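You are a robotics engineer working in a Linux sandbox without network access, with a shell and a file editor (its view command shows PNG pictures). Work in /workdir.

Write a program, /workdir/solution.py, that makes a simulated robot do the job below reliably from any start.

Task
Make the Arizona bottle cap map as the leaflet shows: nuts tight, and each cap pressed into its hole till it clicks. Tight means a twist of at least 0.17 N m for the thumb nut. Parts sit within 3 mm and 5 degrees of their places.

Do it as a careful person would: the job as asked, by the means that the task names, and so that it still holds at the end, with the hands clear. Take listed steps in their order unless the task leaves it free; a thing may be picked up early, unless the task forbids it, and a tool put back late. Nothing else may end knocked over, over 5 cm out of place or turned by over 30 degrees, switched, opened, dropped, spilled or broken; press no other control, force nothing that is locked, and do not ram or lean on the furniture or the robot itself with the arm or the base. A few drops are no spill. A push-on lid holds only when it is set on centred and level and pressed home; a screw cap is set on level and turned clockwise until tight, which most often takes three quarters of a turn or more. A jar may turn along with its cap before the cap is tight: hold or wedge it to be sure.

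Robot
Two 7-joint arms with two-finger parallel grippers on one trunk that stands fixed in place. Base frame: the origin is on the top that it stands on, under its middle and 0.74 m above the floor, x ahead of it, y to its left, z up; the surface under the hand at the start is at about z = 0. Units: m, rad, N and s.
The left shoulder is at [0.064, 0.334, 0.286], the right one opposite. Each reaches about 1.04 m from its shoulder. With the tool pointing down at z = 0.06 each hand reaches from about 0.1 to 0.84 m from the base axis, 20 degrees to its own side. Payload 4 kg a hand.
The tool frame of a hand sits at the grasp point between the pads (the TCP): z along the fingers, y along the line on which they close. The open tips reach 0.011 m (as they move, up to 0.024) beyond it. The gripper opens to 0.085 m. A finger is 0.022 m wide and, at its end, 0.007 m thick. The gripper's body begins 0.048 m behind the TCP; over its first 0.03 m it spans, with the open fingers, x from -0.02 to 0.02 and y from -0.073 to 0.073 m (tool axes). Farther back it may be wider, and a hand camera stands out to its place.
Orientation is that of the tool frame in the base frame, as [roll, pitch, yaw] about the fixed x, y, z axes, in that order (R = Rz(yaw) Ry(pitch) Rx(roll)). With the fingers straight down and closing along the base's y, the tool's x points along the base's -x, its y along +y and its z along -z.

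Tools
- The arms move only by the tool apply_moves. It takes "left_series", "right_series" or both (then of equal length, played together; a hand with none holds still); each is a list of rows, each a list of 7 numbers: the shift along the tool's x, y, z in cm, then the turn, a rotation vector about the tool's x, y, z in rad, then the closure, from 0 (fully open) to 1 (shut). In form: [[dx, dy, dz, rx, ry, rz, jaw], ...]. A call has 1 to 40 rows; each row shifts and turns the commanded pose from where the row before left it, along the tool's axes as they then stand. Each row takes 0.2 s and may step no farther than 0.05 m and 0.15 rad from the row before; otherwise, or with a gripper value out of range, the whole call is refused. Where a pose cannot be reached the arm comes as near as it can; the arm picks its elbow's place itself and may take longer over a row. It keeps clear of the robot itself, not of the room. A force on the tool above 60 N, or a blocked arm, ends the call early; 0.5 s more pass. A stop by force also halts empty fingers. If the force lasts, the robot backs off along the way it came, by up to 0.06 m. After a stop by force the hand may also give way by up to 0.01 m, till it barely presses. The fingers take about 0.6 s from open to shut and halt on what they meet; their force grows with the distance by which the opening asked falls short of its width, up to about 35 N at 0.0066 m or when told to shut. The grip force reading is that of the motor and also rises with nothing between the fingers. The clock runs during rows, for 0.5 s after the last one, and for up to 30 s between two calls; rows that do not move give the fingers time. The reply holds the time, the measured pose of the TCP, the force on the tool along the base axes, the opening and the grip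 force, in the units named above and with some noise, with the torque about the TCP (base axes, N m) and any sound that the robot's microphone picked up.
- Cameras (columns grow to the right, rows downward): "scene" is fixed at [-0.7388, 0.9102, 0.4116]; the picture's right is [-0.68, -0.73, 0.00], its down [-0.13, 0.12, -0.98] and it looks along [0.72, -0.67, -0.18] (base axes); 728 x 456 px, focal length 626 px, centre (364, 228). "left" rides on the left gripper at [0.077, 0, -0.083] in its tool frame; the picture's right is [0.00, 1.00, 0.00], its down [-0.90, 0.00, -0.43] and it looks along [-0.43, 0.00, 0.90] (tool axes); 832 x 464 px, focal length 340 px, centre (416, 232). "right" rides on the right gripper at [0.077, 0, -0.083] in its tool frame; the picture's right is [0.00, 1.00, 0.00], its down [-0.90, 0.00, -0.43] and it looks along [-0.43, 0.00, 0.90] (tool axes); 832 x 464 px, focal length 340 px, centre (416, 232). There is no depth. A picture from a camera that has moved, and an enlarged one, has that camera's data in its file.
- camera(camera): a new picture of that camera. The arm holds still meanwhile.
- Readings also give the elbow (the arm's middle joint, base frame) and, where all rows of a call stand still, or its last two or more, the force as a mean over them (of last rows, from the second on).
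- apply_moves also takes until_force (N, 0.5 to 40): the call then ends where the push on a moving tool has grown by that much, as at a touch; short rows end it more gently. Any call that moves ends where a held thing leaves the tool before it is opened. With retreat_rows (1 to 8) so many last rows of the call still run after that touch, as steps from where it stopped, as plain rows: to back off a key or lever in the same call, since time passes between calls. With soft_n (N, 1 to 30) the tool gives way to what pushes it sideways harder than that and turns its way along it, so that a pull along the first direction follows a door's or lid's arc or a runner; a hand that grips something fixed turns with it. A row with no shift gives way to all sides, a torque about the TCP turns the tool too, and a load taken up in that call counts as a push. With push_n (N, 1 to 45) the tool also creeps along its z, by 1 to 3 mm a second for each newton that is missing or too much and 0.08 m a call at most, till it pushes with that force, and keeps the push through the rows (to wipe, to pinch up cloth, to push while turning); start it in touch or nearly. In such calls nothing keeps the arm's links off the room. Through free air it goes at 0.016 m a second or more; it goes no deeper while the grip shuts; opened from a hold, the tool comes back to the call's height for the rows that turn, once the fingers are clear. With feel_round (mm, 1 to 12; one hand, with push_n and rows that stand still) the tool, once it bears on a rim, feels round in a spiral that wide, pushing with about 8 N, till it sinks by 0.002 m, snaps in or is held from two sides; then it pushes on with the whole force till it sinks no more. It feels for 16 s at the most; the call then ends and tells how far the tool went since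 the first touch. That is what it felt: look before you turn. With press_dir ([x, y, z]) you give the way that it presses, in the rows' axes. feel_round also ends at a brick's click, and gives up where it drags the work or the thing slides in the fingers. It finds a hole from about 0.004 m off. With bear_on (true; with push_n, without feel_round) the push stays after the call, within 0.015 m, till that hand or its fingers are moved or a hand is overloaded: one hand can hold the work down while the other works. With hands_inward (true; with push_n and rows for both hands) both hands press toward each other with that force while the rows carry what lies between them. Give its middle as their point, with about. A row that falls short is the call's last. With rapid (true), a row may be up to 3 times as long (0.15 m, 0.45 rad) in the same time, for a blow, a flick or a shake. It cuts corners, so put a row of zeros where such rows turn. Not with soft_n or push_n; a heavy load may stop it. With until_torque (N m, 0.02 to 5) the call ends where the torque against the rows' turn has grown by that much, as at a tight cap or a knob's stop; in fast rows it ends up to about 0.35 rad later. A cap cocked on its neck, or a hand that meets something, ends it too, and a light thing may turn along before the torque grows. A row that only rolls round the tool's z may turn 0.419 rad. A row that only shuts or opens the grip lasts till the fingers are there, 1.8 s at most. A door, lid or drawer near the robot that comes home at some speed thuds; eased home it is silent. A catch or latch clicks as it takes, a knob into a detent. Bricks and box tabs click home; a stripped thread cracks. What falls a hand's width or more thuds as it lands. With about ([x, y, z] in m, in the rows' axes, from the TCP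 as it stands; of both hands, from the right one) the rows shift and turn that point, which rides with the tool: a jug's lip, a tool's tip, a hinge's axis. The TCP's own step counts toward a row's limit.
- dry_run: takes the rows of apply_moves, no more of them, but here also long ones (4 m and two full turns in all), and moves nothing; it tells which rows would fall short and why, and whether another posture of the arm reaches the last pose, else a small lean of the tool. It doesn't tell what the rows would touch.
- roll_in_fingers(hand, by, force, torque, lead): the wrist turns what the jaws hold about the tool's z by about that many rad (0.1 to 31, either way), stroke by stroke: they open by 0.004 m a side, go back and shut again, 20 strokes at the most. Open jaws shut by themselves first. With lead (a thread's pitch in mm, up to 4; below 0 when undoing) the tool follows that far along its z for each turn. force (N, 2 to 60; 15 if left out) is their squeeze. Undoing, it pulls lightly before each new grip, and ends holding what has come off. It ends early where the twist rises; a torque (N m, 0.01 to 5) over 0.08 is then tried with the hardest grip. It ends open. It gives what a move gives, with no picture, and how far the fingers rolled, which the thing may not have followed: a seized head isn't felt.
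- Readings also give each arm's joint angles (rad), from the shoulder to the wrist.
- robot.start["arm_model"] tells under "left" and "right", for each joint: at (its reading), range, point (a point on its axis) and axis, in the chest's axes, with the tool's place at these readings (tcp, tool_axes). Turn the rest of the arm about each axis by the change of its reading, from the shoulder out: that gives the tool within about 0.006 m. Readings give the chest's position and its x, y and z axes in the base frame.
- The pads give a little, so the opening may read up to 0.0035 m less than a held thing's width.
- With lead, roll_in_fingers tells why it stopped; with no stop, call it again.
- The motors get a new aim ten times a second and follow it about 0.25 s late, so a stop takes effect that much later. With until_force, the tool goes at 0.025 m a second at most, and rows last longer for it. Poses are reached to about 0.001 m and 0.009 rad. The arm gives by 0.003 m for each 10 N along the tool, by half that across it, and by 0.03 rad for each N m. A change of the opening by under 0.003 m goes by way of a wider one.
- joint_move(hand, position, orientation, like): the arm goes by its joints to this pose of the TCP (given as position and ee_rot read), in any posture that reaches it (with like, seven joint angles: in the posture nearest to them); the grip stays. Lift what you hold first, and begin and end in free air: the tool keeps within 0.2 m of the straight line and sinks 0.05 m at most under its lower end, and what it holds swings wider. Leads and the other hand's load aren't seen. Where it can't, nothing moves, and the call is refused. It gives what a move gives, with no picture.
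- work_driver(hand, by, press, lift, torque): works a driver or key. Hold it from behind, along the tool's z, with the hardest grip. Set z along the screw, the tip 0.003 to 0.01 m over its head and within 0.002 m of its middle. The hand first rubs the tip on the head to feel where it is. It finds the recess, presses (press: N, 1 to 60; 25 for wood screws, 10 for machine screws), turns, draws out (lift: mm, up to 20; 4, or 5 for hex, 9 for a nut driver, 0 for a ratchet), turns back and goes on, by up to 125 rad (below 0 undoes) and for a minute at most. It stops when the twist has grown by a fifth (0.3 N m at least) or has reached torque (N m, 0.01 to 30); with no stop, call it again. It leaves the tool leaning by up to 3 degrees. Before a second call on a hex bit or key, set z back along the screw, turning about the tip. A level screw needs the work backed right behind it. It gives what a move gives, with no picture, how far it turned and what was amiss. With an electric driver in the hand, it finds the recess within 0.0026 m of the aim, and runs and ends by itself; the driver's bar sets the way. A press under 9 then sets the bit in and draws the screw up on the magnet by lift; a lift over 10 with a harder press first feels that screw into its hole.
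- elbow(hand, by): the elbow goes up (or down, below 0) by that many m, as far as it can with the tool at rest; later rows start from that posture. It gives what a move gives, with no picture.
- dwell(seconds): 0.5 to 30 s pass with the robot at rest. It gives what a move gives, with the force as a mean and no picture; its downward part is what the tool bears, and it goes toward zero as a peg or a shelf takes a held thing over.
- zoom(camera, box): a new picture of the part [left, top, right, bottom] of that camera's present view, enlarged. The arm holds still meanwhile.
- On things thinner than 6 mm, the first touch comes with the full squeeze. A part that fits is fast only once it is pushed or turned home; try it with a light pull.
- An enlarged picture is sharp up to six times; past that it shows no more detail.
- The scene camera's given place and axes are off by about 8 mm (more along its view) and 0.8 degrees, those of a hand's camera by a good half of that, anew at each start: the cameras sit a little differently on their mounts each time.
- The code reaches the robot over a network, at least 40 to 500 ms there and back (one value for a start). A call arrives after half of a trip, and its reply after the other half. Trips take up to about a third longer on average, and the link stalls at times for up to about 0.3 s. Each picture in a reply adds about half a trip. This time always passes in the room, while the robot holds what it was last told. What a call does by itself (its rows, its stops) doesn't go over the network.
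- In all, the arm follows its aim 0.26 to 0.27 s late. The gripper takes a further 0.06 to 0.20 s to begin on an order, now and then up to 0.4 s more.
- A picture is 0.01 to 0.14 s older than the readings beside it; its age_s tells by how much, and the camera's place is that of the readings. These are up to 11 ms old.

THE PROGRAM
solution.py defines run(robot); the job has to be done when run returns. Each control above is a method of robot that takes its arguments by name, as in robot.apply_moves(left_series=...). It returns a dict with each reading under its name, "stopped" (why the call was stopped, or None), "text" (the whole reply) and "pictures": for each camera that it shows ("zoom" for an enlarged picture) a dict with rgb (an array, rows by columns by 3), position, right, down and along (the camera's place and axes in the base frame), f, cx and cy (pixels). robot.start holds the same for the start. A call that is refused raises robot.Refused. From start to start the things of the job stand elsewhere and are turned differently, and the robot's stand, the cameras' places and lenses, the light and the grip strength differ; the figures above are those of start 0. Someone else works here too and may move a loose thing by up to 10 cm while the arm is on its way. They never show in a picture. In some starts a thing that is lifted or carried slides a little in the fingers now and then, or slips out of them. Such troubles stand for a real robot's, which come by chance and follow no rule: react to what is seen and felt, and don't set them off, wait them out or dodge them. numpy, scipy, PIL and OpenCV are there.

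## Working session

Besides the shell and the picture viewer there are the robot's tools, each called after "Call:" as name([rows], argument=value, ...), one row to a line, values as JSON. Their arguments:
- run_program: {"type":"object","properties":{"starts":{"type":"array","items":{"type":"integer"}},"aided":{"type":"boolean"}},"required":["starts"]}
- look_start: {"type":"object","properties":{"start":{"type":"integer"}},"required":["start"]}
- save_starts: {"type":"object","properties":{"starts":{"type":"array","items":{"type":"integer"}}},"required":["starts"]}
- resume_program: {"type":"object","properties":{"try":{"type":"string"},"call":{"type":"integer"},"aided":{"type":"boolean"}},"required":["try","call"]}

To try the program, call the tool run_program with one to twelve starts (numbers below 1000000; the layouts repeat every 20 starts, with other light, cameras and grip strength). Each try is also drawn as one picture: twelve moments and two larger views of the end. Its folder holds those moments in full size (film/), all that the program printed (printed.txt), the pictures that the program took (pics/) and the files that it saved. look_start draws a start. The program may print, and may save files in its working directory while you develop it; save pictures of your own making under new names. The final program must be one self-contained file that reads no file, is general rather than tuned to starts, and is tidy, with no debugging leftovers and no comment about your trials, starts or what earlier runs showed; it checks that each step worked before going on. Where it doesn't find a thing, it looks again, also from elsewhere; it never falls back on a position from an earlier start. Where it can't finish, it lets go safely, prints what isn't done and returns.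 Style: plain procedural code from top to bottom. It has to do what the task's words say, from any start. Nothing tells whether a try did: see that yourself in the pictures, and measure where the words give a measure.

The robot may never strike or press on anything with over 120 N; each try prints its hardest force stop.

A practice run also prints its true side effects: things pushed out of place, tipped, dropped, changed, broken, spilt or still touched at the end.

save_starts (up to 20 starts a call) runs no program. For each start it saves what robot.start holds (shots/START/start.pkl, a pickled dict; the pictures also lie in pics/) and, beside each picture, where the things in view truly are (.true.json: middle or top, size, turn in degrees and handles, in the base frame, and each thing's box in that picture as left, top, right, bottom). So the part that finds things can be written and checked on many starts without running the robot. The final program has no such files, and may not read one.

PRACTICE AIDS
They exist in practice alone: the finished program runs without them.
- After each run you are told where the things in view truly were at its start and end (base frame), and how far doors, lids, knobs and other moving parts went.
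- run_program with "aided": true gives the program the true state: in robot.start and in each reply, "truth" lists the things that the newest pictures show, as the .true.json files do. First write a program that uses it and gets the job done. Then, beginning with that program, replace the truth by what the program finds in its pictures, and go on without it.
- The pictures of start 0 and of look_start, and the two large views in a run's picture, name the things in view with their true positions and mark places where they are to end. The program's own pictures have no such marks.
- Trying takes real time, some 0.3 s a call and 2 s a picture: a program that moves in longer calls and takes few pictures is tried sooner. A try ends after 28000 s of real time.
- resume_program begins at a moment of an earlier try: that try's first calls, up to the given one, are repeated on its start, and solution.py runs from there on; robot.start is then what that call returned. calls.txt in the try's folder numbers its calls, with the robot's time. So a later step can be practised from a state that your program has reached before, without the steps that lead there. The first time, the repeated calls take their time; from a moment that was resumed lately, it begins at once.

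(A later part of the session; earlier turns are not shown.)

```bash
cd /workdir; cat src/d_cam.py src/e_edges.py src/e_fit.py src/f_calib.py src/g_room.py
```

```text
# ---------------------------------------------------------------- cameras

def mounted(picture, mount):
    """The camera of a picture, corrected by how it truly sits on its mount."""
    given = Rotation.from_matrix(np.array([picture["right"], picture["down"], picture["along"]]).T).as_matrix()
    return {"at": np.array(picture["position"]) + given @ mount[:3],
            "axes": given @ Rotation.from_rotvec(mount[3:]).as_matrix(),
            "f": picture["f"], "centre": np.array([picture["cx"], picture["cy"]])}


def tool_of(picture):
    """The pose of the tool when its camera took a picture."""
    tool = np.array([picture["right"], picture["down"], picture["along"]]).T @ LENS_AXES
    return np.array(picture["position"]) - tool @ LENS, tool


def as_view(hand, picture, opening):
    view = mounted(picture, world["mount"][hand])
    view.update(hand=hand, picture=picture, opening=opening, rgb=picture["rgb"].astype(np.float32))
    return view


def project(view, points):
    local = (np.asarray(points) - view["at"]) @ view["axes"]
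    return local[..., :2] / np.maximum(local[..., 2:], 1e-3) * view["f"] + view["centre"]


def on_level(view, pixels, z):
    """Where the rays through pixels meet the level plane at z."""
    flat = (np.asarray(pixels, float) - view["centre"]) / view["f"]
    rays = np.concatenate([flat, np.ones_like(flat[..., :1])], -1) @ view["axes"].T
    return view["at"] + rays * (z - view["at"][2]) / rays[..., 2:]


def present_view(hand):
    """The hand's camera as it stands now, without taking a picture."""
    tcp, tool = pose_of(hand)
    right, down, along = LENS_AXES @ tool.T
    picture = dict(world["robot"].start["pictures"][hand], position=tcp + tool @ LENS, right=right, down=down, along=along)
    return as_view(hand, picture, reading(hand, "gripper_width"))


def in_tool_frame(view):
    tcp, tool = pose_of(view["hand"])
    return dict(view, at=(view["at"] - tcp) @ tool, axes=tool.T @ view["axes"], free=unblocked(view))


def snap(hand, target=None, width=0.06):
    """A picture of the hand's camera; with a target, enlarged to show that width around it."""
    if target is None:
        picture = world["robot"].camera(camera=hand)["pictures"][hand]
    else:
        view = present_view(hand)
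        size = np.array(view["rgb"].shape[1::-1], float)
        half = size / 2 * np.clip(width * view["f"] / ((target - view["at"]) @ view["axes"][:, 2]) / size[1], 0.17, 1)
        middle = np.clip(project(view, target), half, size - half)
        box = [*(middle - half).tolist(), *(middle + half).tolist()]
        picture = world["robot"].zoom(camera=hand, box=box)["pictures"]["zoom"]
    return as_view(hand, picture, reading(hand, "gripper_width"))


def look_from(hand, lens, sides, leans=(LENS_TILT,)):
    """Take the camera to a place, with the first side and lean that the arm can take there."""
    side, lean = (v.ravel() for v in np.meshgrid(sides, leans))
    tools = tool_axes(side, lean)
    joints, awkward = postures(hand, np.asarray(lens) - tools @ LENS, tools, 0.0)
    fits = np.isfinite(awkward) & (clearance(hand, joints, reading(hand, "gripper_width"), REST[other_hand(hand)]) > 0.011)
    if not fits.any():
        raise Trouble(f"the {hand} camera cannot get to {np.round(lens, 2)}")
    travel(hand, joints[fits.argmax()])


def hidden(lens, points):
    """Whether the room or the robot's stand lies between a lens and points."""
    blocked = False
    for t in np.linspace(0, 0.85, 12) ** 1.5:
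        way = points + t * (lens - points)
        gaps = [from_room(way)] + [from_post(way, base, 0.05, 0.36) for base in world["bases"].values()]
        blocked = blocked | (np.minimum.reduce(gaps) < 0.004)
    return blocked


def plan_look(hand, target, distance, sides=SIDES, leans=(0.0, 0.22, LENS_TILT, 0.8)):
    """The cheapest posture in which the camera faces a target, and its cost."""
    side, lean, scale = (v.ravel() for v in np.meshgrid(sides, leans, (1, 1.3)))
    tool = tool_axes(side, lean)
    lens = target - (distance * scale)[:, None] * (tool @ LENS_AXES[2])
    tcp, opening = lens - tool @ LENS, reading(hand, "gripper_width")
    joints, cost = postures(hand, tcp, tool, 0.0)
    gaps = np.minimum(clearance(hand, joints, opening, REST[other_hand(hand)]), finger_clearance(tcp, tool, finger_balls(opening)))
    cost += 0.15 * np.abs(joints - joints_of(hand)).max(1) + 2 * (scale - 1) + 30 * np.maximum(0, 0.03 - gaps)
    cost[(gaps < 0.012) | hidden(lens, target + 0.01 * UP)] = np.inf
    return joints[cost.argmin()], cost.min()


def can_look(target, distance, **choices):
    return any(np.isfinite(plan_look(hand, target, distance, **choices)[1]) for hand in HANDS)


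def look_at(target, distance, hands=HANDS, **choices):
    """Bring a camera to face a target, and tell whose it is."""
    plans = {hand: plan_look(hand, target, distance, **choices) for hand in hands}
    hand = min(hands, key=lambda name: plans[name][1] + 0.5 * (not at_rest(other_hand(name))))
    if np.isinf(plans[hand][1]):
        raise Trouble(f"no camera can be brought to look at {np.round(target, 2)}")
    make_room(hand)
    travel(hand, plans[hand][0])
    return hand


def watcher(target):
    """The hand whose camera already has a good sight of a place, if any."""
    for hand in HANDS:
        view = present_view(hand)
        way = view["at"] - target
        if (np.linalg.norm(way) < 0.36 and unit(way)[2] > 0.8 and not hidden(view["at"], target + 0.01 * UP)
                and in_sight(view, target + 0.025 * heading(SIDES)).all()):
            return hand
    return None


def close_up(target, width=0.08):
    return snap(watcher(target) or look_at(target, 0.26), target, width)


def overview():
    """Pictures of the whole work area."""
    views = []
    for hand, lens, side in OVERVIEW:
        make_room(hand)
        look_from(hand, lens + world["random"].uniform(-0.012, 0.012, 3), np.radians(side + np.array([0, 20, -20, 45, -45])))
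        if world["asked opening"][hand] < FULL_OPEN:
            set_jaws(hand, FULL_OPEN)
        views.append(snap(hand))
    return views

# ---------------------------------------------------------------- edges in pictures

def sample(view, points, image=None):
    pixels = (project(view, points) - 0.5).astype(np.float32)
    return cv2.remap(view["rgb"] if image is None else image, pixels[..., 0], pixels[..., 1], cv2.INTER_LINEAR)


def unblocked(view):
    """A mask of the pixels that the camera's own hand does not cover."""
    if "free" not in view:
        free = np.ones(view["rgb"].shape[:2], np.float32)
        tcp, tool = tool_of(view["picture"])
        tip, half = tip_reach(view["opening"]), view["opening"] / 2
        for sign in (-1, 1):
            pad = [(x, sign * (half + y), tip + z) for x in (-0.012, 0.012)
                   for y, z in ((-0.0007, 0.001), (0.008, 0.001), (0.016, -0.007), (-0.0007, -0.04), (0.02, -0.04))]
            links = [(x, sign * y, z) for x in (-0.02, 0.02)
                     for y, z in ((half, tip - 0.038), (half + 0.03, tip - 0.034), (0.075, -0.05), (0.0, -0.05))]
            for corners in (pad, links):
                outline = project(view, tcp + np.array(corners) @ tool.T).clip(-9000, 9000).astype(np.int32)
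                cv2.fillConvexPoly(free, cv2.convexHull(outline), 0)
        view["free"] = cv2.erode(free, np.ones((5, 5)), borderValue=0)
    return view["free"]


def in_sight(view, points):
    shape = np.shape(points)[:-1]
    return sample(view, np.reshape(points, (-1, shape[-1] if shape else 1, 3)), unblocked(view)).reshape(shape) > 0.99


def level_grid(low, high, cell, z):
    """Points of a level plane, with x along the rows and y along the columns."""
    x, y = np.meshgrid(*map(np.arange, low, high, np.broadcast_to(cell, 2)), indexing="ij")
    return np.stack([x, y, np.full_like(x, z)], -1)


def edge_field(image, blur, faint):
    """Edge directions as doubled angles; of length 1 where the contrast is well above faint."""
    image = cv2.GaussianBlur(np.log(image + 15), (0, 0), blur)
    slope = (np.gradient(image, axis=0) + 1j * np.gradient(image, axis=1)) * blur
    return ((slope ** 2).sum(-1) / ((np.abs(slope) ** 2).sum(-1) + faint ** 2)).astype(np.complex64)


def match(field, cells, normals):
    """How well an outline lies on edges, for each cell as its origin."""
    size = int(np.abs(cells).max()) + 2
    kernel = np.zeros((2 * size + 1, 2 * size + 1), np.complex64)
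    rows, columns = np.round(cells + size).astype(int).T
    np.add.at(kernel, (rows, columns), (normals[:, 0] + 1j * normals[:, 1]) ** 2 / len(cells))
    return sum(cv2.filter2D(np.ascontiguousarray(part(field)), -1, np.ascontiguousarray(part(kernel)),
                            borderType=cv2.BORDER_CONSTANT) for part in (np.real, np.imag))


def peaks(score, apart, least):
    """Rows and columns of the local maxima, the best first."""
    found = np.argwhere((score >= cv2.dilate(score, np.ones((2 * apart + 1,) * 2))) & (score > least))
    return found[np.argsort(-score[tuple(found.T)])]


def circle(centre, radius, count):
    """Points and normals of a flat circle."""
    normals = heading(np.arange(count) * 2 * np.pi / count)[:, :2]
    return centre + radius * normals, normals


def polygon(corners, spacing):
    """Points and normals along a flat, closed outline."""
    points, normals = [], []
    for a, b in zip(corners, np.roll(corners, -1, 0)):
        count = max(1, int(np.linalg.norm(b - a) / spacing))
        points.append(a + np.outer((np.arange(count) + 0.5) / count, b - a))
        normals.append(np.tile(turned(unit(b - a), np.pi / 2), (count, 1)))
    return np.vstack(points), np.vstack(normals)


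def level_field(views, grid, blur, faint=0.02):
    """The edges on a level plane, as a mean over the views that see each point."""
    total, count = 0, 0
    for view in views:
        free = cv2.erode(sample(view, grid, unblocked(view)), np.ones((5, 5)))
        total = total + edge_field(sample(view, grid), blur, faint) * free
        count = count + free
    return total / np.maximum(count, 1)


def search_outline(views, outline, z, low, high, yaws, cell=0.003):
    """The pose and the score at which a flat outline best lies on the edges within an area."""
    points, normals = outline
    grid = level_grid(low, high, cell, z)
    field = level_field(views, grid, 1.0)
    best = (None, -1.0)
    for yaw in yaws:
        score = match(field, turned(points, yaw) / cell, turned(normals, yaw))
        if score.max() > best[1]:
            best = (np.array([*grid.reshape(-1, 3)[score.argmax(), :2], yaw]), score.max())
    return best


# ---------------------------------------------------------------- fitting outlines

def blurred(view, sigma):
    """The picture in log colours, blurred by about sigma pixels."""
    level = int(np.clip(round(2 * np.log2(sigma)), -1, 6))
    if level not in view:
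        view[level] = cv2.GaussianBlur(np.log(view["rgb"] + 15), (0, 0), 2 ** (level / 2))
    return view[level]


def edges_near(view, points, tangents, reach):
    """For outline points: their normals across the line of sight, the way to the edge nearby, and its clearness."""
    rays = points - view["at"]
    pixel = np.median(rays @ view["axes"][:, 2]) / view["f"]
    step = max(reach / 6, 0.6 * pixel)
    normals = unit(np.cross(tangents, rays))
    beside = unit(np.cross(rays, normals))
    ticks = np.arange(-8, 9)
    line = points[:, None] + step * ticks[:, None] * normals[:, None]
    image = blurred(view, 0.8 * step / pixel)
    left, middle, right = (sample(view, line + side * step * beside[:, None], image) for side in (-1, 0, 1))
    across = np.linalg.norm(np.gradient(left + middle + right, axis=1), axis=-1) / 3
    clear = across ** 2 / (across ** 2 + 2 * ((right - left) ** 2).sum(-1) + 0.012 ** 2)
    crest = (across[:, 1:-1] > across[:, :-2]) & (across[:, 1:-1] >= across[:, 2:])
    merit = crest * (clear * across ** 0.3 * np.exp(-(ticks / 6) ** 2))[:, 1:-1]
    rows, best = np.arange(len(points)), merit.argmax(1) + 1
    before, here, after = (across[rows, best + i] for i in (-1, 0, 1))
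    ways = step * (ticks[best] + np.clip((after - before) / (4 * here - 2 * after - 2 * before + 1e-9), -0.5, 0.5))
    return normals, ways, clear[rows, best] * crest.any(1), step


def fit_outline(views, outline, centre, turn, slack, reaches):
    """Move a thing till its outline lies on edges. slack is how freely it shifts and turns; gives the pose and a score."""
    moved, score = np.zeros(6), 0.0
    for reach in np.repeat(reaches, 2):
        slopes, ways, clears, steps = [], [], [], []
        for view in views:
            points, tangents = outline((view["at"] - centre) @ turn)
            points, tangents = centre + points @ turn.T, tangents @ turn.T
            seen = in_sight(view, points)
            if seen.sum() > 8:
                normals, way, clear, step = edges_near(view, points[seen], tangents[seen], reach)
                slopes.append(np.hstack([normals, np.cross(points[seen] - centre, normals)]) * slack / step)
                ways.append(way / step)
                clears.append(clear)
        if not ways:
            return centre, turn, 0.0
        slopes, ways, clears = np.vstack(slopes), np.concatenate(ways), np.concatenate(clears)
        change = np.zeros(6)
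        for spread in (5, 3, 2, 1.5):
            weights = clears / (1 + ((ways - slopes @ change) / spread) ** 2) ** 2 / 8
            change = np.linalg.solve((slopes.T * weights) @ slopes + np.eye(6), (slopes.T * weights) @ ways - moved)
        moved += change
        centre, turn = centre + (change * slack)[:3], Rotation.from_rotvec((change * slack)[3:]).as_matrix() @ turn
        score = (clears * np.exp(-((ways - slopes @ change) / 2) ** 2)).sum() / (len(ways) + 6)
    return centre, turn, score


def round_outline(eye, profile, count=48):
    """Points and tangents of what an eye sees of a round thing with a profile of (radius, z) in mm."""
    radius, z = np.array([(0, profile[0][1]), *profile, (0, profile[-1][1])]).T / 1000
    out = heading(np.arange(count) * 2 * np.pi / count)
    circles = radius[:, None, None] * out + z[:, None, None] * UP
    normals = np.diff(z)[:, None, None] * out - np.diff(radius)[:, None, None] * UP
    facing = ((eye - circles[1:]) * normals).sum(-1) > 0
    on_end = np.isin(z[1:-1], z[[0, -1]])[:, None] & (abs(eye[2]) > 0.2 * np.linalg.norm(eye))
    drawn = (facing[1:] != facing[:-1]) | (facing[1:] & on_end)
    points, tangents = [circles[1:-1][drawn]], [np.cross(UP, circles[1:-1][drawn])]
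    i = np.diff(z).argmax()
    widening, length, aside = radius[i + 1] - radius[i], z[i + 1] - z[i], max(np.hypot(*eye[:2]), 1e-9)
    cosine = (radius[i] + (eye[2] - z[i]) * widening / length) / aside
    if abs(cosine) < 0.9:
        along = np.linspace(0, 1, int(count * length / (6 * radius[i]) * aside / np.linalg.norm(eye)) + 2)[1:-1, None]
        for out in heading(np.arctan2(eye[1], eye[0]) + np.array([-1, 1]) * np.arccos(cosine)):
            rise = widening * out + length * UP
            points.append(radius[i] * out + z[i] * UP + along * rise)
            tangents.append(np.tile(rise, (len(along), 1)))
    return np.vstack(points), np.vstack(tangents)


def part_outline(kind):
    return lambda eye: round_outline(eye, PROFILES[kind])


def with_axis(axis):
    """A turn that takes z to an axis."""
    return Rotation.align_vectors([axis], [UP])[0].as_matrix()


# ---------------------------------------------------------------- calibration

def ring_centre(view, whiteness, centre):
    """The middle of the ring printed on a level cap, or None where no clean ring shows."""
    _, normals = circle(0, 1, 40)
    offsets = np.linspace(-0.0024, 0.0024, 25)
    basis = np.column_stack([normals, np.ones(len(normals))])
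    for _ in range(3):
        flat = centre[:2] + normals[:, None] * (RING_RADIUS + offsets)[:, None]
        across = sample(view, np.dstack([flat, np.full(flat.shape[:2], centre[2])]), whiteness)
        across = across - np.linspace(across[:, 0], across[:, -1], len(offsets)).T
        across *= np.sign(across.sum())
        weight = np.maximum(across - 0.3 * across.max(1, keepdims=True), 1e-9)
        found = weight @ offsets / weight.sum(1)
        change = np.linalg.lstsq(basis, found, rcond=None)[0]
        centre = centre + [change[0], change[1], 0]
    clean = np.std(found - basis @ change) < 0.0003 and abs(change[2]) < 0.0009
    return centre if clean and in_sight(view, centre + 0.011 * heading(SIDES)).all() else None


def rings_in(view):
    """The rings of the caps that stand on their pegs."""
    cell = 0.0008
    grid = level_grid((0.05, -0.6), (0.65, 0.15), cell, CAP_TOP_ON_PEG)
    whiteness = view["rgb"].min(-1)
    off = np.linalg.norm(np.mgrid[-14:15, -14:15], axis=0) * cell - RING_RADIUS
    kernel = (1 - (off / 0.001) ** 2) * np.exp(-(off / 0.001) ** 2 / 2)
    flat = sample(view, grid, whiteness)
    inside = (np.abs(off) < 0.0022).astype(np.float32)
    kernel = ((kernel - np.average(kernel, weights=inside)) * inside).astype(np.float32)
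    mean, square = (cv2.filter2D(image, -1, inside / inside.sum()) for image in (flat, flat ** 2))
    score = cv2.filter2D(flat, -1, kernel) / np.sqrt((np.abs(square - mean ** 2) + 4) * inside.sum() * (kernel ** 2).sum())
    found = [ring_centre(view, whiteness, grid[tuple(at)]) for at in peaks(np.abs(score), 18, 0.35)[:25]]
    return np.array([centre for centre in found if centre is not None]).reshape(-1, 3)


def fit_mount(hand, views):
    """Find how the camera sits on the hand, from the same rings seen from several sides."""
    for _ in range(2):
        places, seen = [], []
        for view in views:
            view.update(mounted(view["picture"], world["mount"][hand]))
            for centre in rings_in(view):
                known = [i for i, place in enumerate(places) if np.linalg.norm(place - centre) < 0.03]
                seen.append((view["picture"], known[0] if known else len(places), project(view, centre)))
                places += [] if known else [centre]

        def misses(x):
            cameras = {id(view["picture"]): mounted(view["picture"], x[:6]) for view in views}
            rings = np.column_stack([x[6:].reshape(-1, 2), np.full(len(places), CAP_TOP_ON_PEG)])
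            return np.concatenate([project(cameras[id(picture)], rings[i]) - pixel for picture, i, pixel in seen]
                                  + [x[:6] / [0.03, 0.03, 0.03, 0.06, 0.06, 0.06]])

        if len(seen) - len(places) < 8:
            return False
        fit = least_squares(misses, [*world["mount"][hand], *np.array(places)[:, :2].ravel()],
                            loss="soft_l1", f_scale=0.2, x_scale=0.001)
        world["mount"][hand] = fit.x[:6]
    for view in views:
        view.update(mounted(view["picture"], fit.x[:6]))
        view.pop("free", None)
    return np.median(np.abs(fit.fun)) < 0.3


# ---------------------------------------------------------------- the room

def step_score(views, lines, across, weights):
    """For each line of points, how plainly a weighted sum of the log colours rises across it."""
    total, count = 0, 0
    for view in views:
        near, far = (np.log(sample(view, lines + sign * across) + 15) @ weights for sign in (-1, 1))
        seen = in_sight(view, lines - across) & in_sight(view, lines + across)
        total, count = total + (np.tanh(far - near) * seen).sum(1), count + seen.sum(1)
    return total / (count + 0.3 * lines.shape[1])


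def find_leaflet(views):
    """The middle and the turn of the leaflet's foot, where its white paper begins."""
    paper = np.array([0, 0, 2.0])
    feet = level_grid((0.33, -0.2), (0.7, 0.35), (0.003, 0.025), 0).reshape(-1, 1, 3)
    along = np.linspace(-0.17, 0.17, 24)[:, None]
    yaws = np.radians(np.arange(-20, 21))
    score = np.array([step_score(views, feet + along * heading(yaw + np.pi / 2), 0.004 * heading(yaw), paper) for yaw in yaws])
    if score.max() < 0.3:
        raise Trouble("the leaflet is not in sight")
    turn, place = np.unravel_index(score.argmax(), score.shape)
    ahead, left = heading(yaws[turn]), heading(yaws[turn] + np.pi / 2)
    feet = feet[place] + np.arange(-0.2, 0.2, 0.002)[:, None, None] * left
    slope = np.linspace(0, 0.35, 24)[:, None] * (LEAFLET_LEAN * ahead + LEAFLET_HEIGHT * UP)
    score = sum(step_score(views, feet + sign * LEAFLET_HALF * left + slope, -sign * 0.004 * left, paper) for sign in (-1, 1))
    return np.array([*feet[score.argmax(), 0, :2], yaws[turn]])


def find_wall(views, lines, outward):
    """Of several lines, the one where the red of the table top most plainly ends."""
    score = step_score(views, lines, 0.006 * outward, np.array([-8.0, 8.0, 0]))
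    if score.max() < 0.2:
        raise Trouble("the edge of the table is not in sight")
    return lines[score.argmax(), 0] - 0.005 * outward


def find_room(views):
    foot = find_leaflet(views)
    side = find_wall(views, level_grid((0.1, -0.8), (0.6, -0.42), (0.015, 0.003), 0).transpose(1, 0, 2), heading(-np.pi / 2))[1]
    back = find_wall(views, level_grid((0.58, side + 0.03), (0.9, foot[1] - LEAFLET_HALF - 0.1), (0.003, 0.005), 0), heading(0))[0]
    world.update({"leaflet": (foot, LEAFLET_HALF + 0.002), "side wall": side, "back wall": back, "sill end": back - 0.58})
```

```bash
cd /workdir; cat src/h_parts.py src/i_boards.py src/j_stock.py
```

```text
# ---------------------------------------------------------------- loose parts

def support(points):
    """The height of what lies under points."""
    height = np.zeros(np.shape(points)[:-1])
    for pose, corners, top in world["blocks"].values():
        inside = from_outline(turned(points[..., :2] - pose[:2], -pose[2]), corners) < 0
        height = np.where(inside, np.maximum(height, top), height)
    for at, radius, top in world["posts"]["pegs"]:
        height = np.where(np.linalg.norm(points[..., :2] - at[:2], axis=-1) < radius, top, height)
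    return height


def is_taken(points, margin):
    """Whether points lie at a part that is already known."""
    known = [part["centre"] for part in world["loose"]] + [at for at, _, _ in world["posts"]["map"]]
    return np.any([np.linalg.norm(points[..., :2] - at[:2], axis=-1) < margin for at in known], axis=0)


def odd_spots(views, low, high, cell=0.002):
    """A grid over the surfaces, and how much the colour at each point stands out from its surroundings."""
    grid = level_grid(low, high, cell, 0)
    grid[..., 2] = cv2.GaussianBlur(support(grid), (0, 0), 3) + 0.009
    total, count = 0, 0
    for view in views:
        logs = np.log(sample(view, grid) + 15)
        tones = np.dstack([logs[..., 1] - logs[..., 0], 0.6 * (logs[..., 1] - logs[..., 2]), 0.25 * logs[..., 1] - 1.1])
        usual = cv2.medianBlur(np.clip(128 + 160 * tones, 0, 255).astype(np.uint8), 25)
        odd = np.minimum(np.linalg.norm(tones - (usual - 127.5) / 160, axis=-1), 0.25)
        seen = cv2.resize(np.float32(~hidden(view["at"], grid[::4, ::4])), odd.shape[::-1]) * sample(view, grid, unblocked(view))
        seen = cv2.erode(seen, np.ones((7, 7)))
        total = total + seen * cv2.GaussianBlur(cv2.morphologyEx(cv2.GaussianBlur(odd, (0, 0), 1), cv2.MORPH_OPEN, np.ones((5, 5))), (0, 0), 2)
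        count = count + seen
    return grid, total / np.maximum(count, 1)


def half_height(kind, axis):
    """How far a part reaches below its centre."""
    radius, z = np.array(PROFILES[kind]).T / 1000
    return (radius * np.hypot(*axis[:2]) - z * axis[2]).max()


def resting_axes(kind):
    """The ways in which a part can lie: upright, upside down, propped on an edge or on its side."""
    tilts = {"spacer": ((0.55, 6), (1.57, 16)), "nut": ((0.55, 6), (1.57, 16), (2.6, 6)), "cap": ((0.4, 6), (2.75, 6))}
    leaning = [np.cos(tilt) * UP + np.sin(tilt) * out for tilt, count in tilts[kind]
               for out in heading(np.arange(count) * 2 * np.pi / count)]
    return [UP, *([-UP] * (kind != "spacer")), *leaning]


def best_place(view, field, pixels, allowed, kind, axis, near):
    """The allowed pixel at which the outline of a part best lies on the edges of a shrunken picture."""
    scale = field.shape[1] / view["rgb"].shape[1]
    turn = with_axis(axis)
    points, tangents = part_outline(kind)((view["at"] - near) @ turn)
    points, origin = near + points @ turn.T, project(view, near)
    along = unit(project(view, points + 0.0005 * unit(tangents) @ turn.T) - project(view, points))
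    score = match(field, (project(view, points) - origin)[:, ::-1] * scale, along * [1, -1])
    score[~allowed] = -1
    return pixels.reshape(-1, 2)[score.argmax()], score.max()


def fit_part(views, kind, centre, axis):
    """Fit a part that rests on something, and rate the fit."""
    level = abs(axis[2]) > 0.99
    slack = np.array([0.01, 0.01, *([1e-5, 1e-4, 1e-4, 1e-4] if level else [0.0003, 0.1, 0.1, 0.1])])
    centre, turn, score = fit_outline(views, part_outline(kind), centre, with_axis(axis), slack, (0.003, 0.0015, 0.0008))
    return {"kind": kind, "centre": centre, "axis": axis if level else turn[:, 2], "score": score - (0 if level else 0.08)}


def find_part(view, kind, near, spread):
    """The best fit of a kind of part within spread of a point in a picture."""
    scale = min(1, (near - view["at"]) @ view["axes"][:, 2] / view["f"] / 0.0006)
    image, free = (cv2.resize(v, None, fx=scale, fy=scale, interpolation=cv2.INTER_AREA) for v in (view["rgb"], unblocked(view)))
    field = edge_field(image, 1.0, 0.03) * cv2.erode(free, np.ones((3, 3)))
    pixels = (np.dstack(np.mgrid[:field.shape[0], :field.shape[1]][::-1]) + 0.5) / scale
    places = on_level(view, pixels, near[2])
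    allowed = (np.linalg.norm(places - near, axis=-1) < spread) & ~is_taken(places, 0.01)
    guesses = [(axis, *best_place(view, field, pixels, allowed, kind, axis, near)) for axis in resting_axes(kind)]
    guesses = guesses[:1] + sorted(guesses[1:], key=lambda guess: -guess[2])[:4]
    fits = []
    for axis, pixel, _ in guesses:
        around = on_level(view, pixel, near[2]) + 0.008 * np.vstack([heading(SIDES), 0 * UP])
        for floor in np.unique(support(around)):
            fits.append(fit_part([view], kind, on_level(view, pixel, floor + half_height(kind, axis)), axis))
    return max(fits, key=lambda fit: fit["score"])


def kind_of(name):
    return name if name in SIZE else "cap"


def tone_of(view, part):
    """How yellow and how red a part looks, going by its more colourful half, since glare washes colours out."""
    radii = np.sqrt(np.linspace(0.05, 0.85 if part["kind"] == "cap" else 0.65, 10)) * SIZE[part["kind"]][0]
    colours = sample(view, part["centre"] + radii[:, None, None] * (heading(SIDES) @ view["axes"].T)).reshape(-1, 3)
    dull = colours.min(1) < 200
    logs = np.log((colours[dull] if dull.mean() > 0.12 else colours) + 15)
    tones = np.column_stack([logs[:, 1] - logs[:, 2], logs[:, 0] - logs[:, 1]])
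    return np.median(tones[np.argsort(np.linalg.norm(tones, axis=1))[len(tones) // 2:]], axis=0)


def name_by_tone(kind, tone):
    """The part of a kind that has such a tone, or None. A spacer mirrors what is around it, and only must not be gaudy."""
    if kind == "spacer":
        return kind if np.linalg.norm(tone) < 0.62 else None
    misses = {name: from_segment(tone, 0.35 * np.array(usual), 2 * np.array(usual)) / (1 + np.linalg.norm(usual) / 2)
              for name, usual in TONES.items() if kind_of(name) == kind}
    name = min(misses, key=misses.get)
    return name if misses[name] < 0.25 else None


def is_empty_hole(view, part):
    """Whether what looks like a cap is only a hole of the cutout: it lies at one and lacks the printed ring."""
    pose, _, top = world["blocks"]["cutout"]
    if part["kind"] != "cap" or np.linalg.norm(placed(pose, HOLES, top) - part["centre"], axis=1).min() > 0.012:
        return False
    ring = joined([raised(circle(0, radius, 32), SIZE["cap"][1] / 2) for radius in RING_EDGES])
    return fit_outline([view], lambda _: ring, part["centre"], with_axis(part["axis"]), np.full(6, 5e-4), (0.001,))[2] < 0.4


def thread_down(view, nut, former):
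    """The axis of a nut, pointing away from its threaded end. Where no end shows, as it was thought to be before."""
    toward = unit(view["at"] - nut["centre"])
    shown = nut["axis"] * np.sign(nut["axis"] @ toward)
    if shown @ toward < 0.3:
        return shown if shown @ former > 0 else -shown
    _, _, score = fit_outline([view], lambda _: raised(circle(0, 0.0032, 32), 0), nut["centre"] + SIZE["nut"][1] / 2 * shown,
                              with_axis(shown), np.array([5e-4, 5e-4, 5e-4, 1e-4, 1e-4, 1e-4]), (0.0012,))
    return -shown if score > 0.35 else shown


def is_same(part, other):
    """Whether two sightings of a part agree on where and how it lies."""
    aligned = part["axis"] @ other["axis"]
    return np.linalg.norm(part["centre"] - other["centre"]) < 0.004 and (abs(aligned) if part["kind"] == "spacer" else aligned) > 0.97


def identify(view, near, spread, names, former=None):
    """The part, of those named, that a picture shows within spread of a point, or None. former is its last sighting."""
    found = []
    for kind in sorted({kind_of(name) for name in names}):
        part = find_part(view, kind, near, spread)
        if kind == "nut":
            part["axis"] = thread_down(view, part, former["axis"] if former else UP)
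        part["name"] = former["name"] if former and is_same(part, former) else name_by_tone(kind, tone_of(view, part))
        if part["name"] in names and part["score"] > 0.27 and not is_taken(part["centre"], 0.008) and not is_empty_hole(view, part):
            found.append(part)
    return max(found, key=lambda part: part["score"] - SURE_SCORE[part["kind"]], default=None)


# ---------------------------------------------------------------- the tray, the plaque and the cutout

def joined(outlines):
    return tuple(np.vstack(pieces) for pieces in zip(*outlines))


def raised(outline, z):
    """Points and tangents in space of a flat outline."""
    points, normals = outline
    return np.column_stack([points, np.full(len(points), z)]), np.column_stack([turned(normals, np.pi / 2), np.zeros(len(points))])


def about_z(yaw):
    return Rotation.from_rotvec(yaw * UP).as_matrix()


def flat_pose(centre, turn):
    return np.array([*centre[:2], np.arctan2(turn[1, 0], turn[0, 0])])


def bare_stud(eye, place):
    """The outline of what shows of a stud, with its top as the origin."""
    covered = MAP_TOP if CUTOUT in world["fitted"] else PLAQUE_TOP + SIZE["spacer"][1] * (("spacer", place) in world["fitted"])
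    return round_outline(eye, ((3, 1000 * (covered - STUD_TOP)), (3, -0.9), (2.1, 0)), 32)


def studs_outline(eye):
    tops = np.column_stack([STUDS, np.zeros(3)])
    outlines = [bare_stud(eye - top, place) for place, top in enumerate(tops)]
    return joined([(points + top, tangents) for (points, tangents), top in zip(outlines, tops)])


def plaque_outline(_):
    return raised(polygon(PLAQUE_CORNERS - MAP_ON_PLAQUE, 0.005), 0)


def cutout_outline(_):
    rims = [raised(circle(hole, radius, 24), z) for place, hole in enumerate(HOLES)
            for radius, z in HOLE_RIMS if (HOLE_COLOURS[place], place) not in world["fitted"] or z == 0]
    return joined([raised(polygon(OUTLINE, 0.005), 0), *rims])


def fit_board(views, outline, pose, z, reaches=(0.006, 0.003, 0.0015, 0.0008)):
    """The pose (x, y, yaw) of a level board whose top is at z, and the score of the fit."""
    centre, turn, score = fit_outline(views, outline, np.append(pose[:2], z), about_z(pose[2]),
                                      np.array([0.01, 0.01, 1e-6, 1e-6, 1e-6, 0.1]), reaches)
    return flat_pose(centre, turn), score


def seat_of(name, place):
    """Where the centre of a fitted part belongs."""
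    kind = kind_of(name)
    return placed(world["map"], (HOLES if kind == "cap" else STUDS)[place], SEAT_HEIGHT[kind])


def set_map(pose):
    """Put the plaque, with all that is fitted to it, at a pose."""
    world["map"] = pose
    world["blocks"]["plaque"] = (np.append(placed(pose, -MAP_ON_PLAQUE), pose[2]), PLAQUE_CORNERS, PLAQUE_TOP)
    world["posts"]["map"] = [(stud, 0.003, STUD_TOP) for stud in placed(pose, STUDS)]
    for name, place in world["fitted"]:
        if name == "cutout":
            world["blocks"]["cutout"] = (pose, OUTLINE, MAP_TOP)
        else:
            seat, (radius, height) = seat_of(name, place), SIZE[kind_of(name)]
            world["posts"]["map"].append((seat, radius, seat[2] + height / 2))


def set_cutout(centre, turn):
    """Put the loose cutout, which may lie aslant, at a pose."""
    world["cutout"] = (centre, turn)
    world["blocks"]["cutout"] = (flat_pose(centre, turn), OUTLINE, centre[2] + (OUTLINE @ turn[2, :2]).max())


def search_cutout(views, z):
    outline = joined([polygon(OUTLINE, 0.003), *(circle(hole, HOLE_RIMS[1][0], 16) for hole in HOLES)])
    return search_outline(views, outline, z - 0.002, *AREA, np.radians(np.arange(-180, 180, 2)))


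def search_map(views):
    """The rough pose of the map: by the cutout once that is on, else by the plaque and its lettering."""
    if CUTOUT in world["fitted"]:
        return search_cutout(views, MAP_TOP)[0]
    pose, _ = search_outline(views, polygon(PLAQUE_CORNERS, 0.003), PLAQUE_TOP, *AREA, np.radians(np.arange(-180, 0, 1.5)))
    letters = level_grid(*LETTERING, 0.002, 0)[..., :2]
    contrasts = []
    for sign in (1, -1):
        points = placed(pose, sign * letters, PLAQUE_TOP)
        seen = [np.log(sample(view, points) + 15)[..., 1].std() for view in views if in_sight(view, points).all()]
        contrasts.append(np.median(seen) if seen else 0.15)
    pose[2] += np.pi * np.argmax(contrasts)
    return np.append(placed(pose, MAP_ON_PLAQUE), pose[2])


def measure_map():
    """Fit the map's pose from close by, best by studs that lie bare, and tell whether the fit is sound."""
    pose = world["map"]
    view = snap(look_at(np.append(pose[:2], PLAQUE_TOP), 0.27))
    if CUTOUT in world["fitted"]:
        pose, score = fit_board([view], cutout_outline, pose, MAP_TOP)
    else:
        pose, score = fit_board([view], plaque_outline, pose, PLAQUE_TOP)
        studs = placed(pose, STUDS, STUD_TOP - 0.01)
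        if from_block(studs, *world["blocks"]["cutout"]).min() > 0.02:
            views = [close_up(stud, 0.05) for stud in studs]
            pose, score = fit_board(views, studs_outline, pose, STUD_TOP, (0.003, 0.0015, 0.0008, 0.0005))
    if score > 0.25:
        set_map(pose)
    return score > 0.25


def locate_map():
    if not measure_map():
        set_map(search_map(overview()))
        if not measure_map():
            raise Trouble("the plaque cannot be made out")


def fit_cutout(view, centre, turn, reaches=(0.008, 0.004, 0.002, 0.001)):
    return fit_outline([view], cutout_outline, centre, turn, np.array([0.01, 0.01, 0.01, 0.1, 0.1, 0.1]), reaches)


def locate_cutout():
    """Find the loose cutout where it was last seen, or else anywhere."""
    for _ in range(3):
        centre, turn = world["cutout"]
        view = snap(look_at(centre, 0.3))
        fits = [fit_cutout(view, centre, turn)]
        if fits[0][2] < 0.35:
            for z in (0.008, 0.025, 0.04, 0.055):
                pose, _ = search_cutout([view], z)
                fits.append(fit_cutout(view, np.append(pose[:2], z), about_z(pose[2]), (0.012, 0.008, 0.004, 0.002, 0.001)))
        centre, turn, score = max(fits, key=lambda fit: fit[2])
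        if score > 0.35:
            return set_cutout(centre, turn)
        views = overview()
        pose, _, z = max(((*search_cutout(views, z), z) for z in (0.008, 0.025, 0.044)), key=lambda found: found[1])
        set_cutout(np.append(pose[:2], z), about_z(pose[2]))
    raise Missing("the cutout is nowhere to be seen")


# ---------------------------------------------------------------- taking stock

def missing():
    """The names of the parts that are neither fitted nor known to lie somewhere."""
    wanted = Counter(name for name, place in STEPS if (name, place) not in world["fitted"] and name != "cutout")
    return list(wanted - Counter(part["name"] for part in world["loose"]))


def calibrate(hand, views):
    """Add close views of the caps from four sides to those of a hand, and fit its camera's mount to them."""
    pose, _, _ = world["blocks"]["tray"]
    target = np.array([pose[0] + 0.03, pose[1] + 0.04 * (hand == "left"), CAP_TOP_ON_PEG])
    for side, lean in ((0, 0), (90, LENS_TILT), (180, 0), (-90, 0)):
        sides = np.radians(side + np.arange(-30, 31, 15))
        if np.isfinite(plan_look(hand, target, 0.2, sides, [lean])[1]):
            views.append(snap(look_at(target, 0.2, [hand], sides=sides, leans=[lean])))
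    if not fit_mount(hand, [view for view in views if view["hand"] == hand]):
        raise Trouble(f"the {hand} camera could not be calibrated")


def list_caps(views):
    """Note the caps that stand on the tray's pegs, with the pegs and pins."""
    rings = np.vstack([rings_in(view) for view in views])
    pose, _, _ = world["blocks"]["tray"]
    world["loose"], world["posts"]["pegs"], world["posts"]["pins"] = [], [], []
    for at in placed(pose, level_grid((-0.096, -0.124), (0.1, 0.13), (0.064, 0.062), 0)[..., :2].reshape(-1, 2), CAP_TOP_ON_PEG):
        near = rings[np.linalg.norm(rings - at, axis=1) < 0.012]
        if len(near) < 2:
            world["posts"]["pins"].append((at, 0.003, PEG_TOP))
            continue
        cap = {"kind": "cap", "centre": np.median(near, axis=0) - SIZE["cap"][1] / 2 * UP, "axis": UP}
        tones = [tone_of(view, cap) for view in views if in_sight(view, cap["centre"] + 0.016 * heading(SIDES)).all()]
        names = Counter(name_by_tone("cap", tone) for tone in sorted(tones, key=np.linalg.norm)[len(tones) // 2:])
        world["posts"]["pegs"].append((cap["centre"], PEG_RADIUS, PEG_TOP))
        world["loose"] += [dict(cap, name=name) for name, _ in names.most_common(1) if name]


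def is_open(points):
    """Whether a part could lie at points and be seen there."""
    gaps = [from_room(points)] + [from_post(points, base, 0.045, 0.3) for base in world["bases"].values()]
    return np.minimum.reduce(gaps) > 0


def standing_out(views, count):
    """Places that stand out from their surroundings and that nothing known explains, the plainest first."""
    grid, odd = odd_spots(views, *AREA)
    spots = grid[tuple(peaks(odd, 6, 0.06).T)]
    pose, _, _ = world["blocks"]["cutout"]
    holes = np.linalg.norm(spots[:, None, :2] - placed(pose, HOLES), axis=-1).min(1) < 0.018
    clutter = spots[:, 1] > max(pose[1], world["map"][1]) + 0.18
    return spots[is_open(spots) & ~is_taken(spots, 0.018) & ~holes & ~clutter][:count]


def second_look(part, view):
    """A doubtful part as a picture from another side shows it, or None where that does not bear it out."""
    way = view["at"] - part["centre"]
    choices = {"sides": np.arctan2(way[1], way[0]) + SIDES[4:-3], "leans": (0.0, 0.22)}
    if not can_look(part["centre"], 0.2, **choices):
        return None
    seen = identify(snap(look_at(part["centre"], 0.2, **choices), part["centre"], 0.07), part["centre"], 0.012, [part["name"]], part)
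    sure = SURE_SCORE[part["kind"]]
    return seen if seen and (seen["score"] > sure or is_same(seen, part) and seen["score"] + part["score"] > 2 * sure - 0.1) else None


def inspect(spots, spread):
    """Look closely at places for the missing parts, taking first those that are in sight."""
    spots = list(spots)
    while spots and missing():
        spot = spots.pop(next((i for i, spot in enumerate(spots[:10]) if watcher(spot)), 0))
        if spread < 0.02 and is_taken(spot, 0.014) or not (watcher(spot) or can_look(spot, 0.26)):
            continue
        view = close_up(spot, 2 * spread + 0.045)
        part = identify(view, spot, spread, missing())
        if part and part["score"] < SURE_SCORE[part["kind"]]:
            part = second_look(part, view)
        world["loose"] += [part] if part else []


def sweep(middle, reach):
    """Places that cover the surfaces within reach of a point, the nearest first."""
    spots = level_grid(middle[:2] - 0.72, middle[:2] + 0.72, 0.06, 0).reshape(-1, 3)
    spots[:, 2] = support(spots) + 0.006
    away = np.linalg.norm(spots[:, :2] - middle[:2], axis=1)
    inside = (spots[:, :2] > AREA[0]).all(1) & (spots[:, :2] < AREA[1]).all(1) & is_open(spots) & (away < reach)
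    return spots[inside][np.argsort(away[inside])]


def find_missing(name):
    """Look for parts that have gone astray: close to where they went, then all over."""
    while world["lost at"]:
        spots = sweep(world["lost at"].pop(), 0.125)
        if missing() and len(spots):
            inspect(spots[:1], 0.045)
        if missing() and len(spots):
            inspect(standing_out([snap(look_at(spots[0], 0.3))], 8), 0.015)
            inspect(spots[1:], 0.045)
        if missing():
            inspect(standing_out(overview(), 25), 0.015)
    if not any(part["name"] == name for part in world["loose"]):
        inspect(standing_out(overview(), 25), 0.015)
        inspect(sweep(world["blocks"]["tray"][0], 0.65), 0.045)
    if not any(part["name"] == name for part in world["loose"]):
        raise Missing(f"no {name} part is to be seen")


def survey():
    """Find the room, the boards and the parts, and calibrate both cameras."""
    rise()
    views = overview()
    for hand in HANDS:
        fit_mount(hand, [view for view in views if view["hand"] == hand])
    find_room(views)
    tray, _ = search_outline(views, polygon(TRAY_CORNERS, 0.003), TRAY_TOP, *AREA, np.radians(np.arange(-45, 45, 1.5)))
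    cutout, _ = search_cutout(views, CUTOUT_TOP_ON_REST)
    world["blocks"].update(tray=(tray, TRAY_CORNERS, TRAY_TOP), rest=(cutout, CUTOUT_BOUNDS, CUTOUT_TOP_ON_REST - CUTOUT_THICKNESS))
    set_cutout(np.append(cutout[:2], CUTOUT_TOP_ON_REST), about_z(cutout[2]))
    set_map(search_map(views))
    for hand in HANDS:
        calibrate(hand, views)
    list_caps(views)
    inspect(standing_out(views[:len(OVERVIEW)], 25), 0.015)
    locate_map()
```

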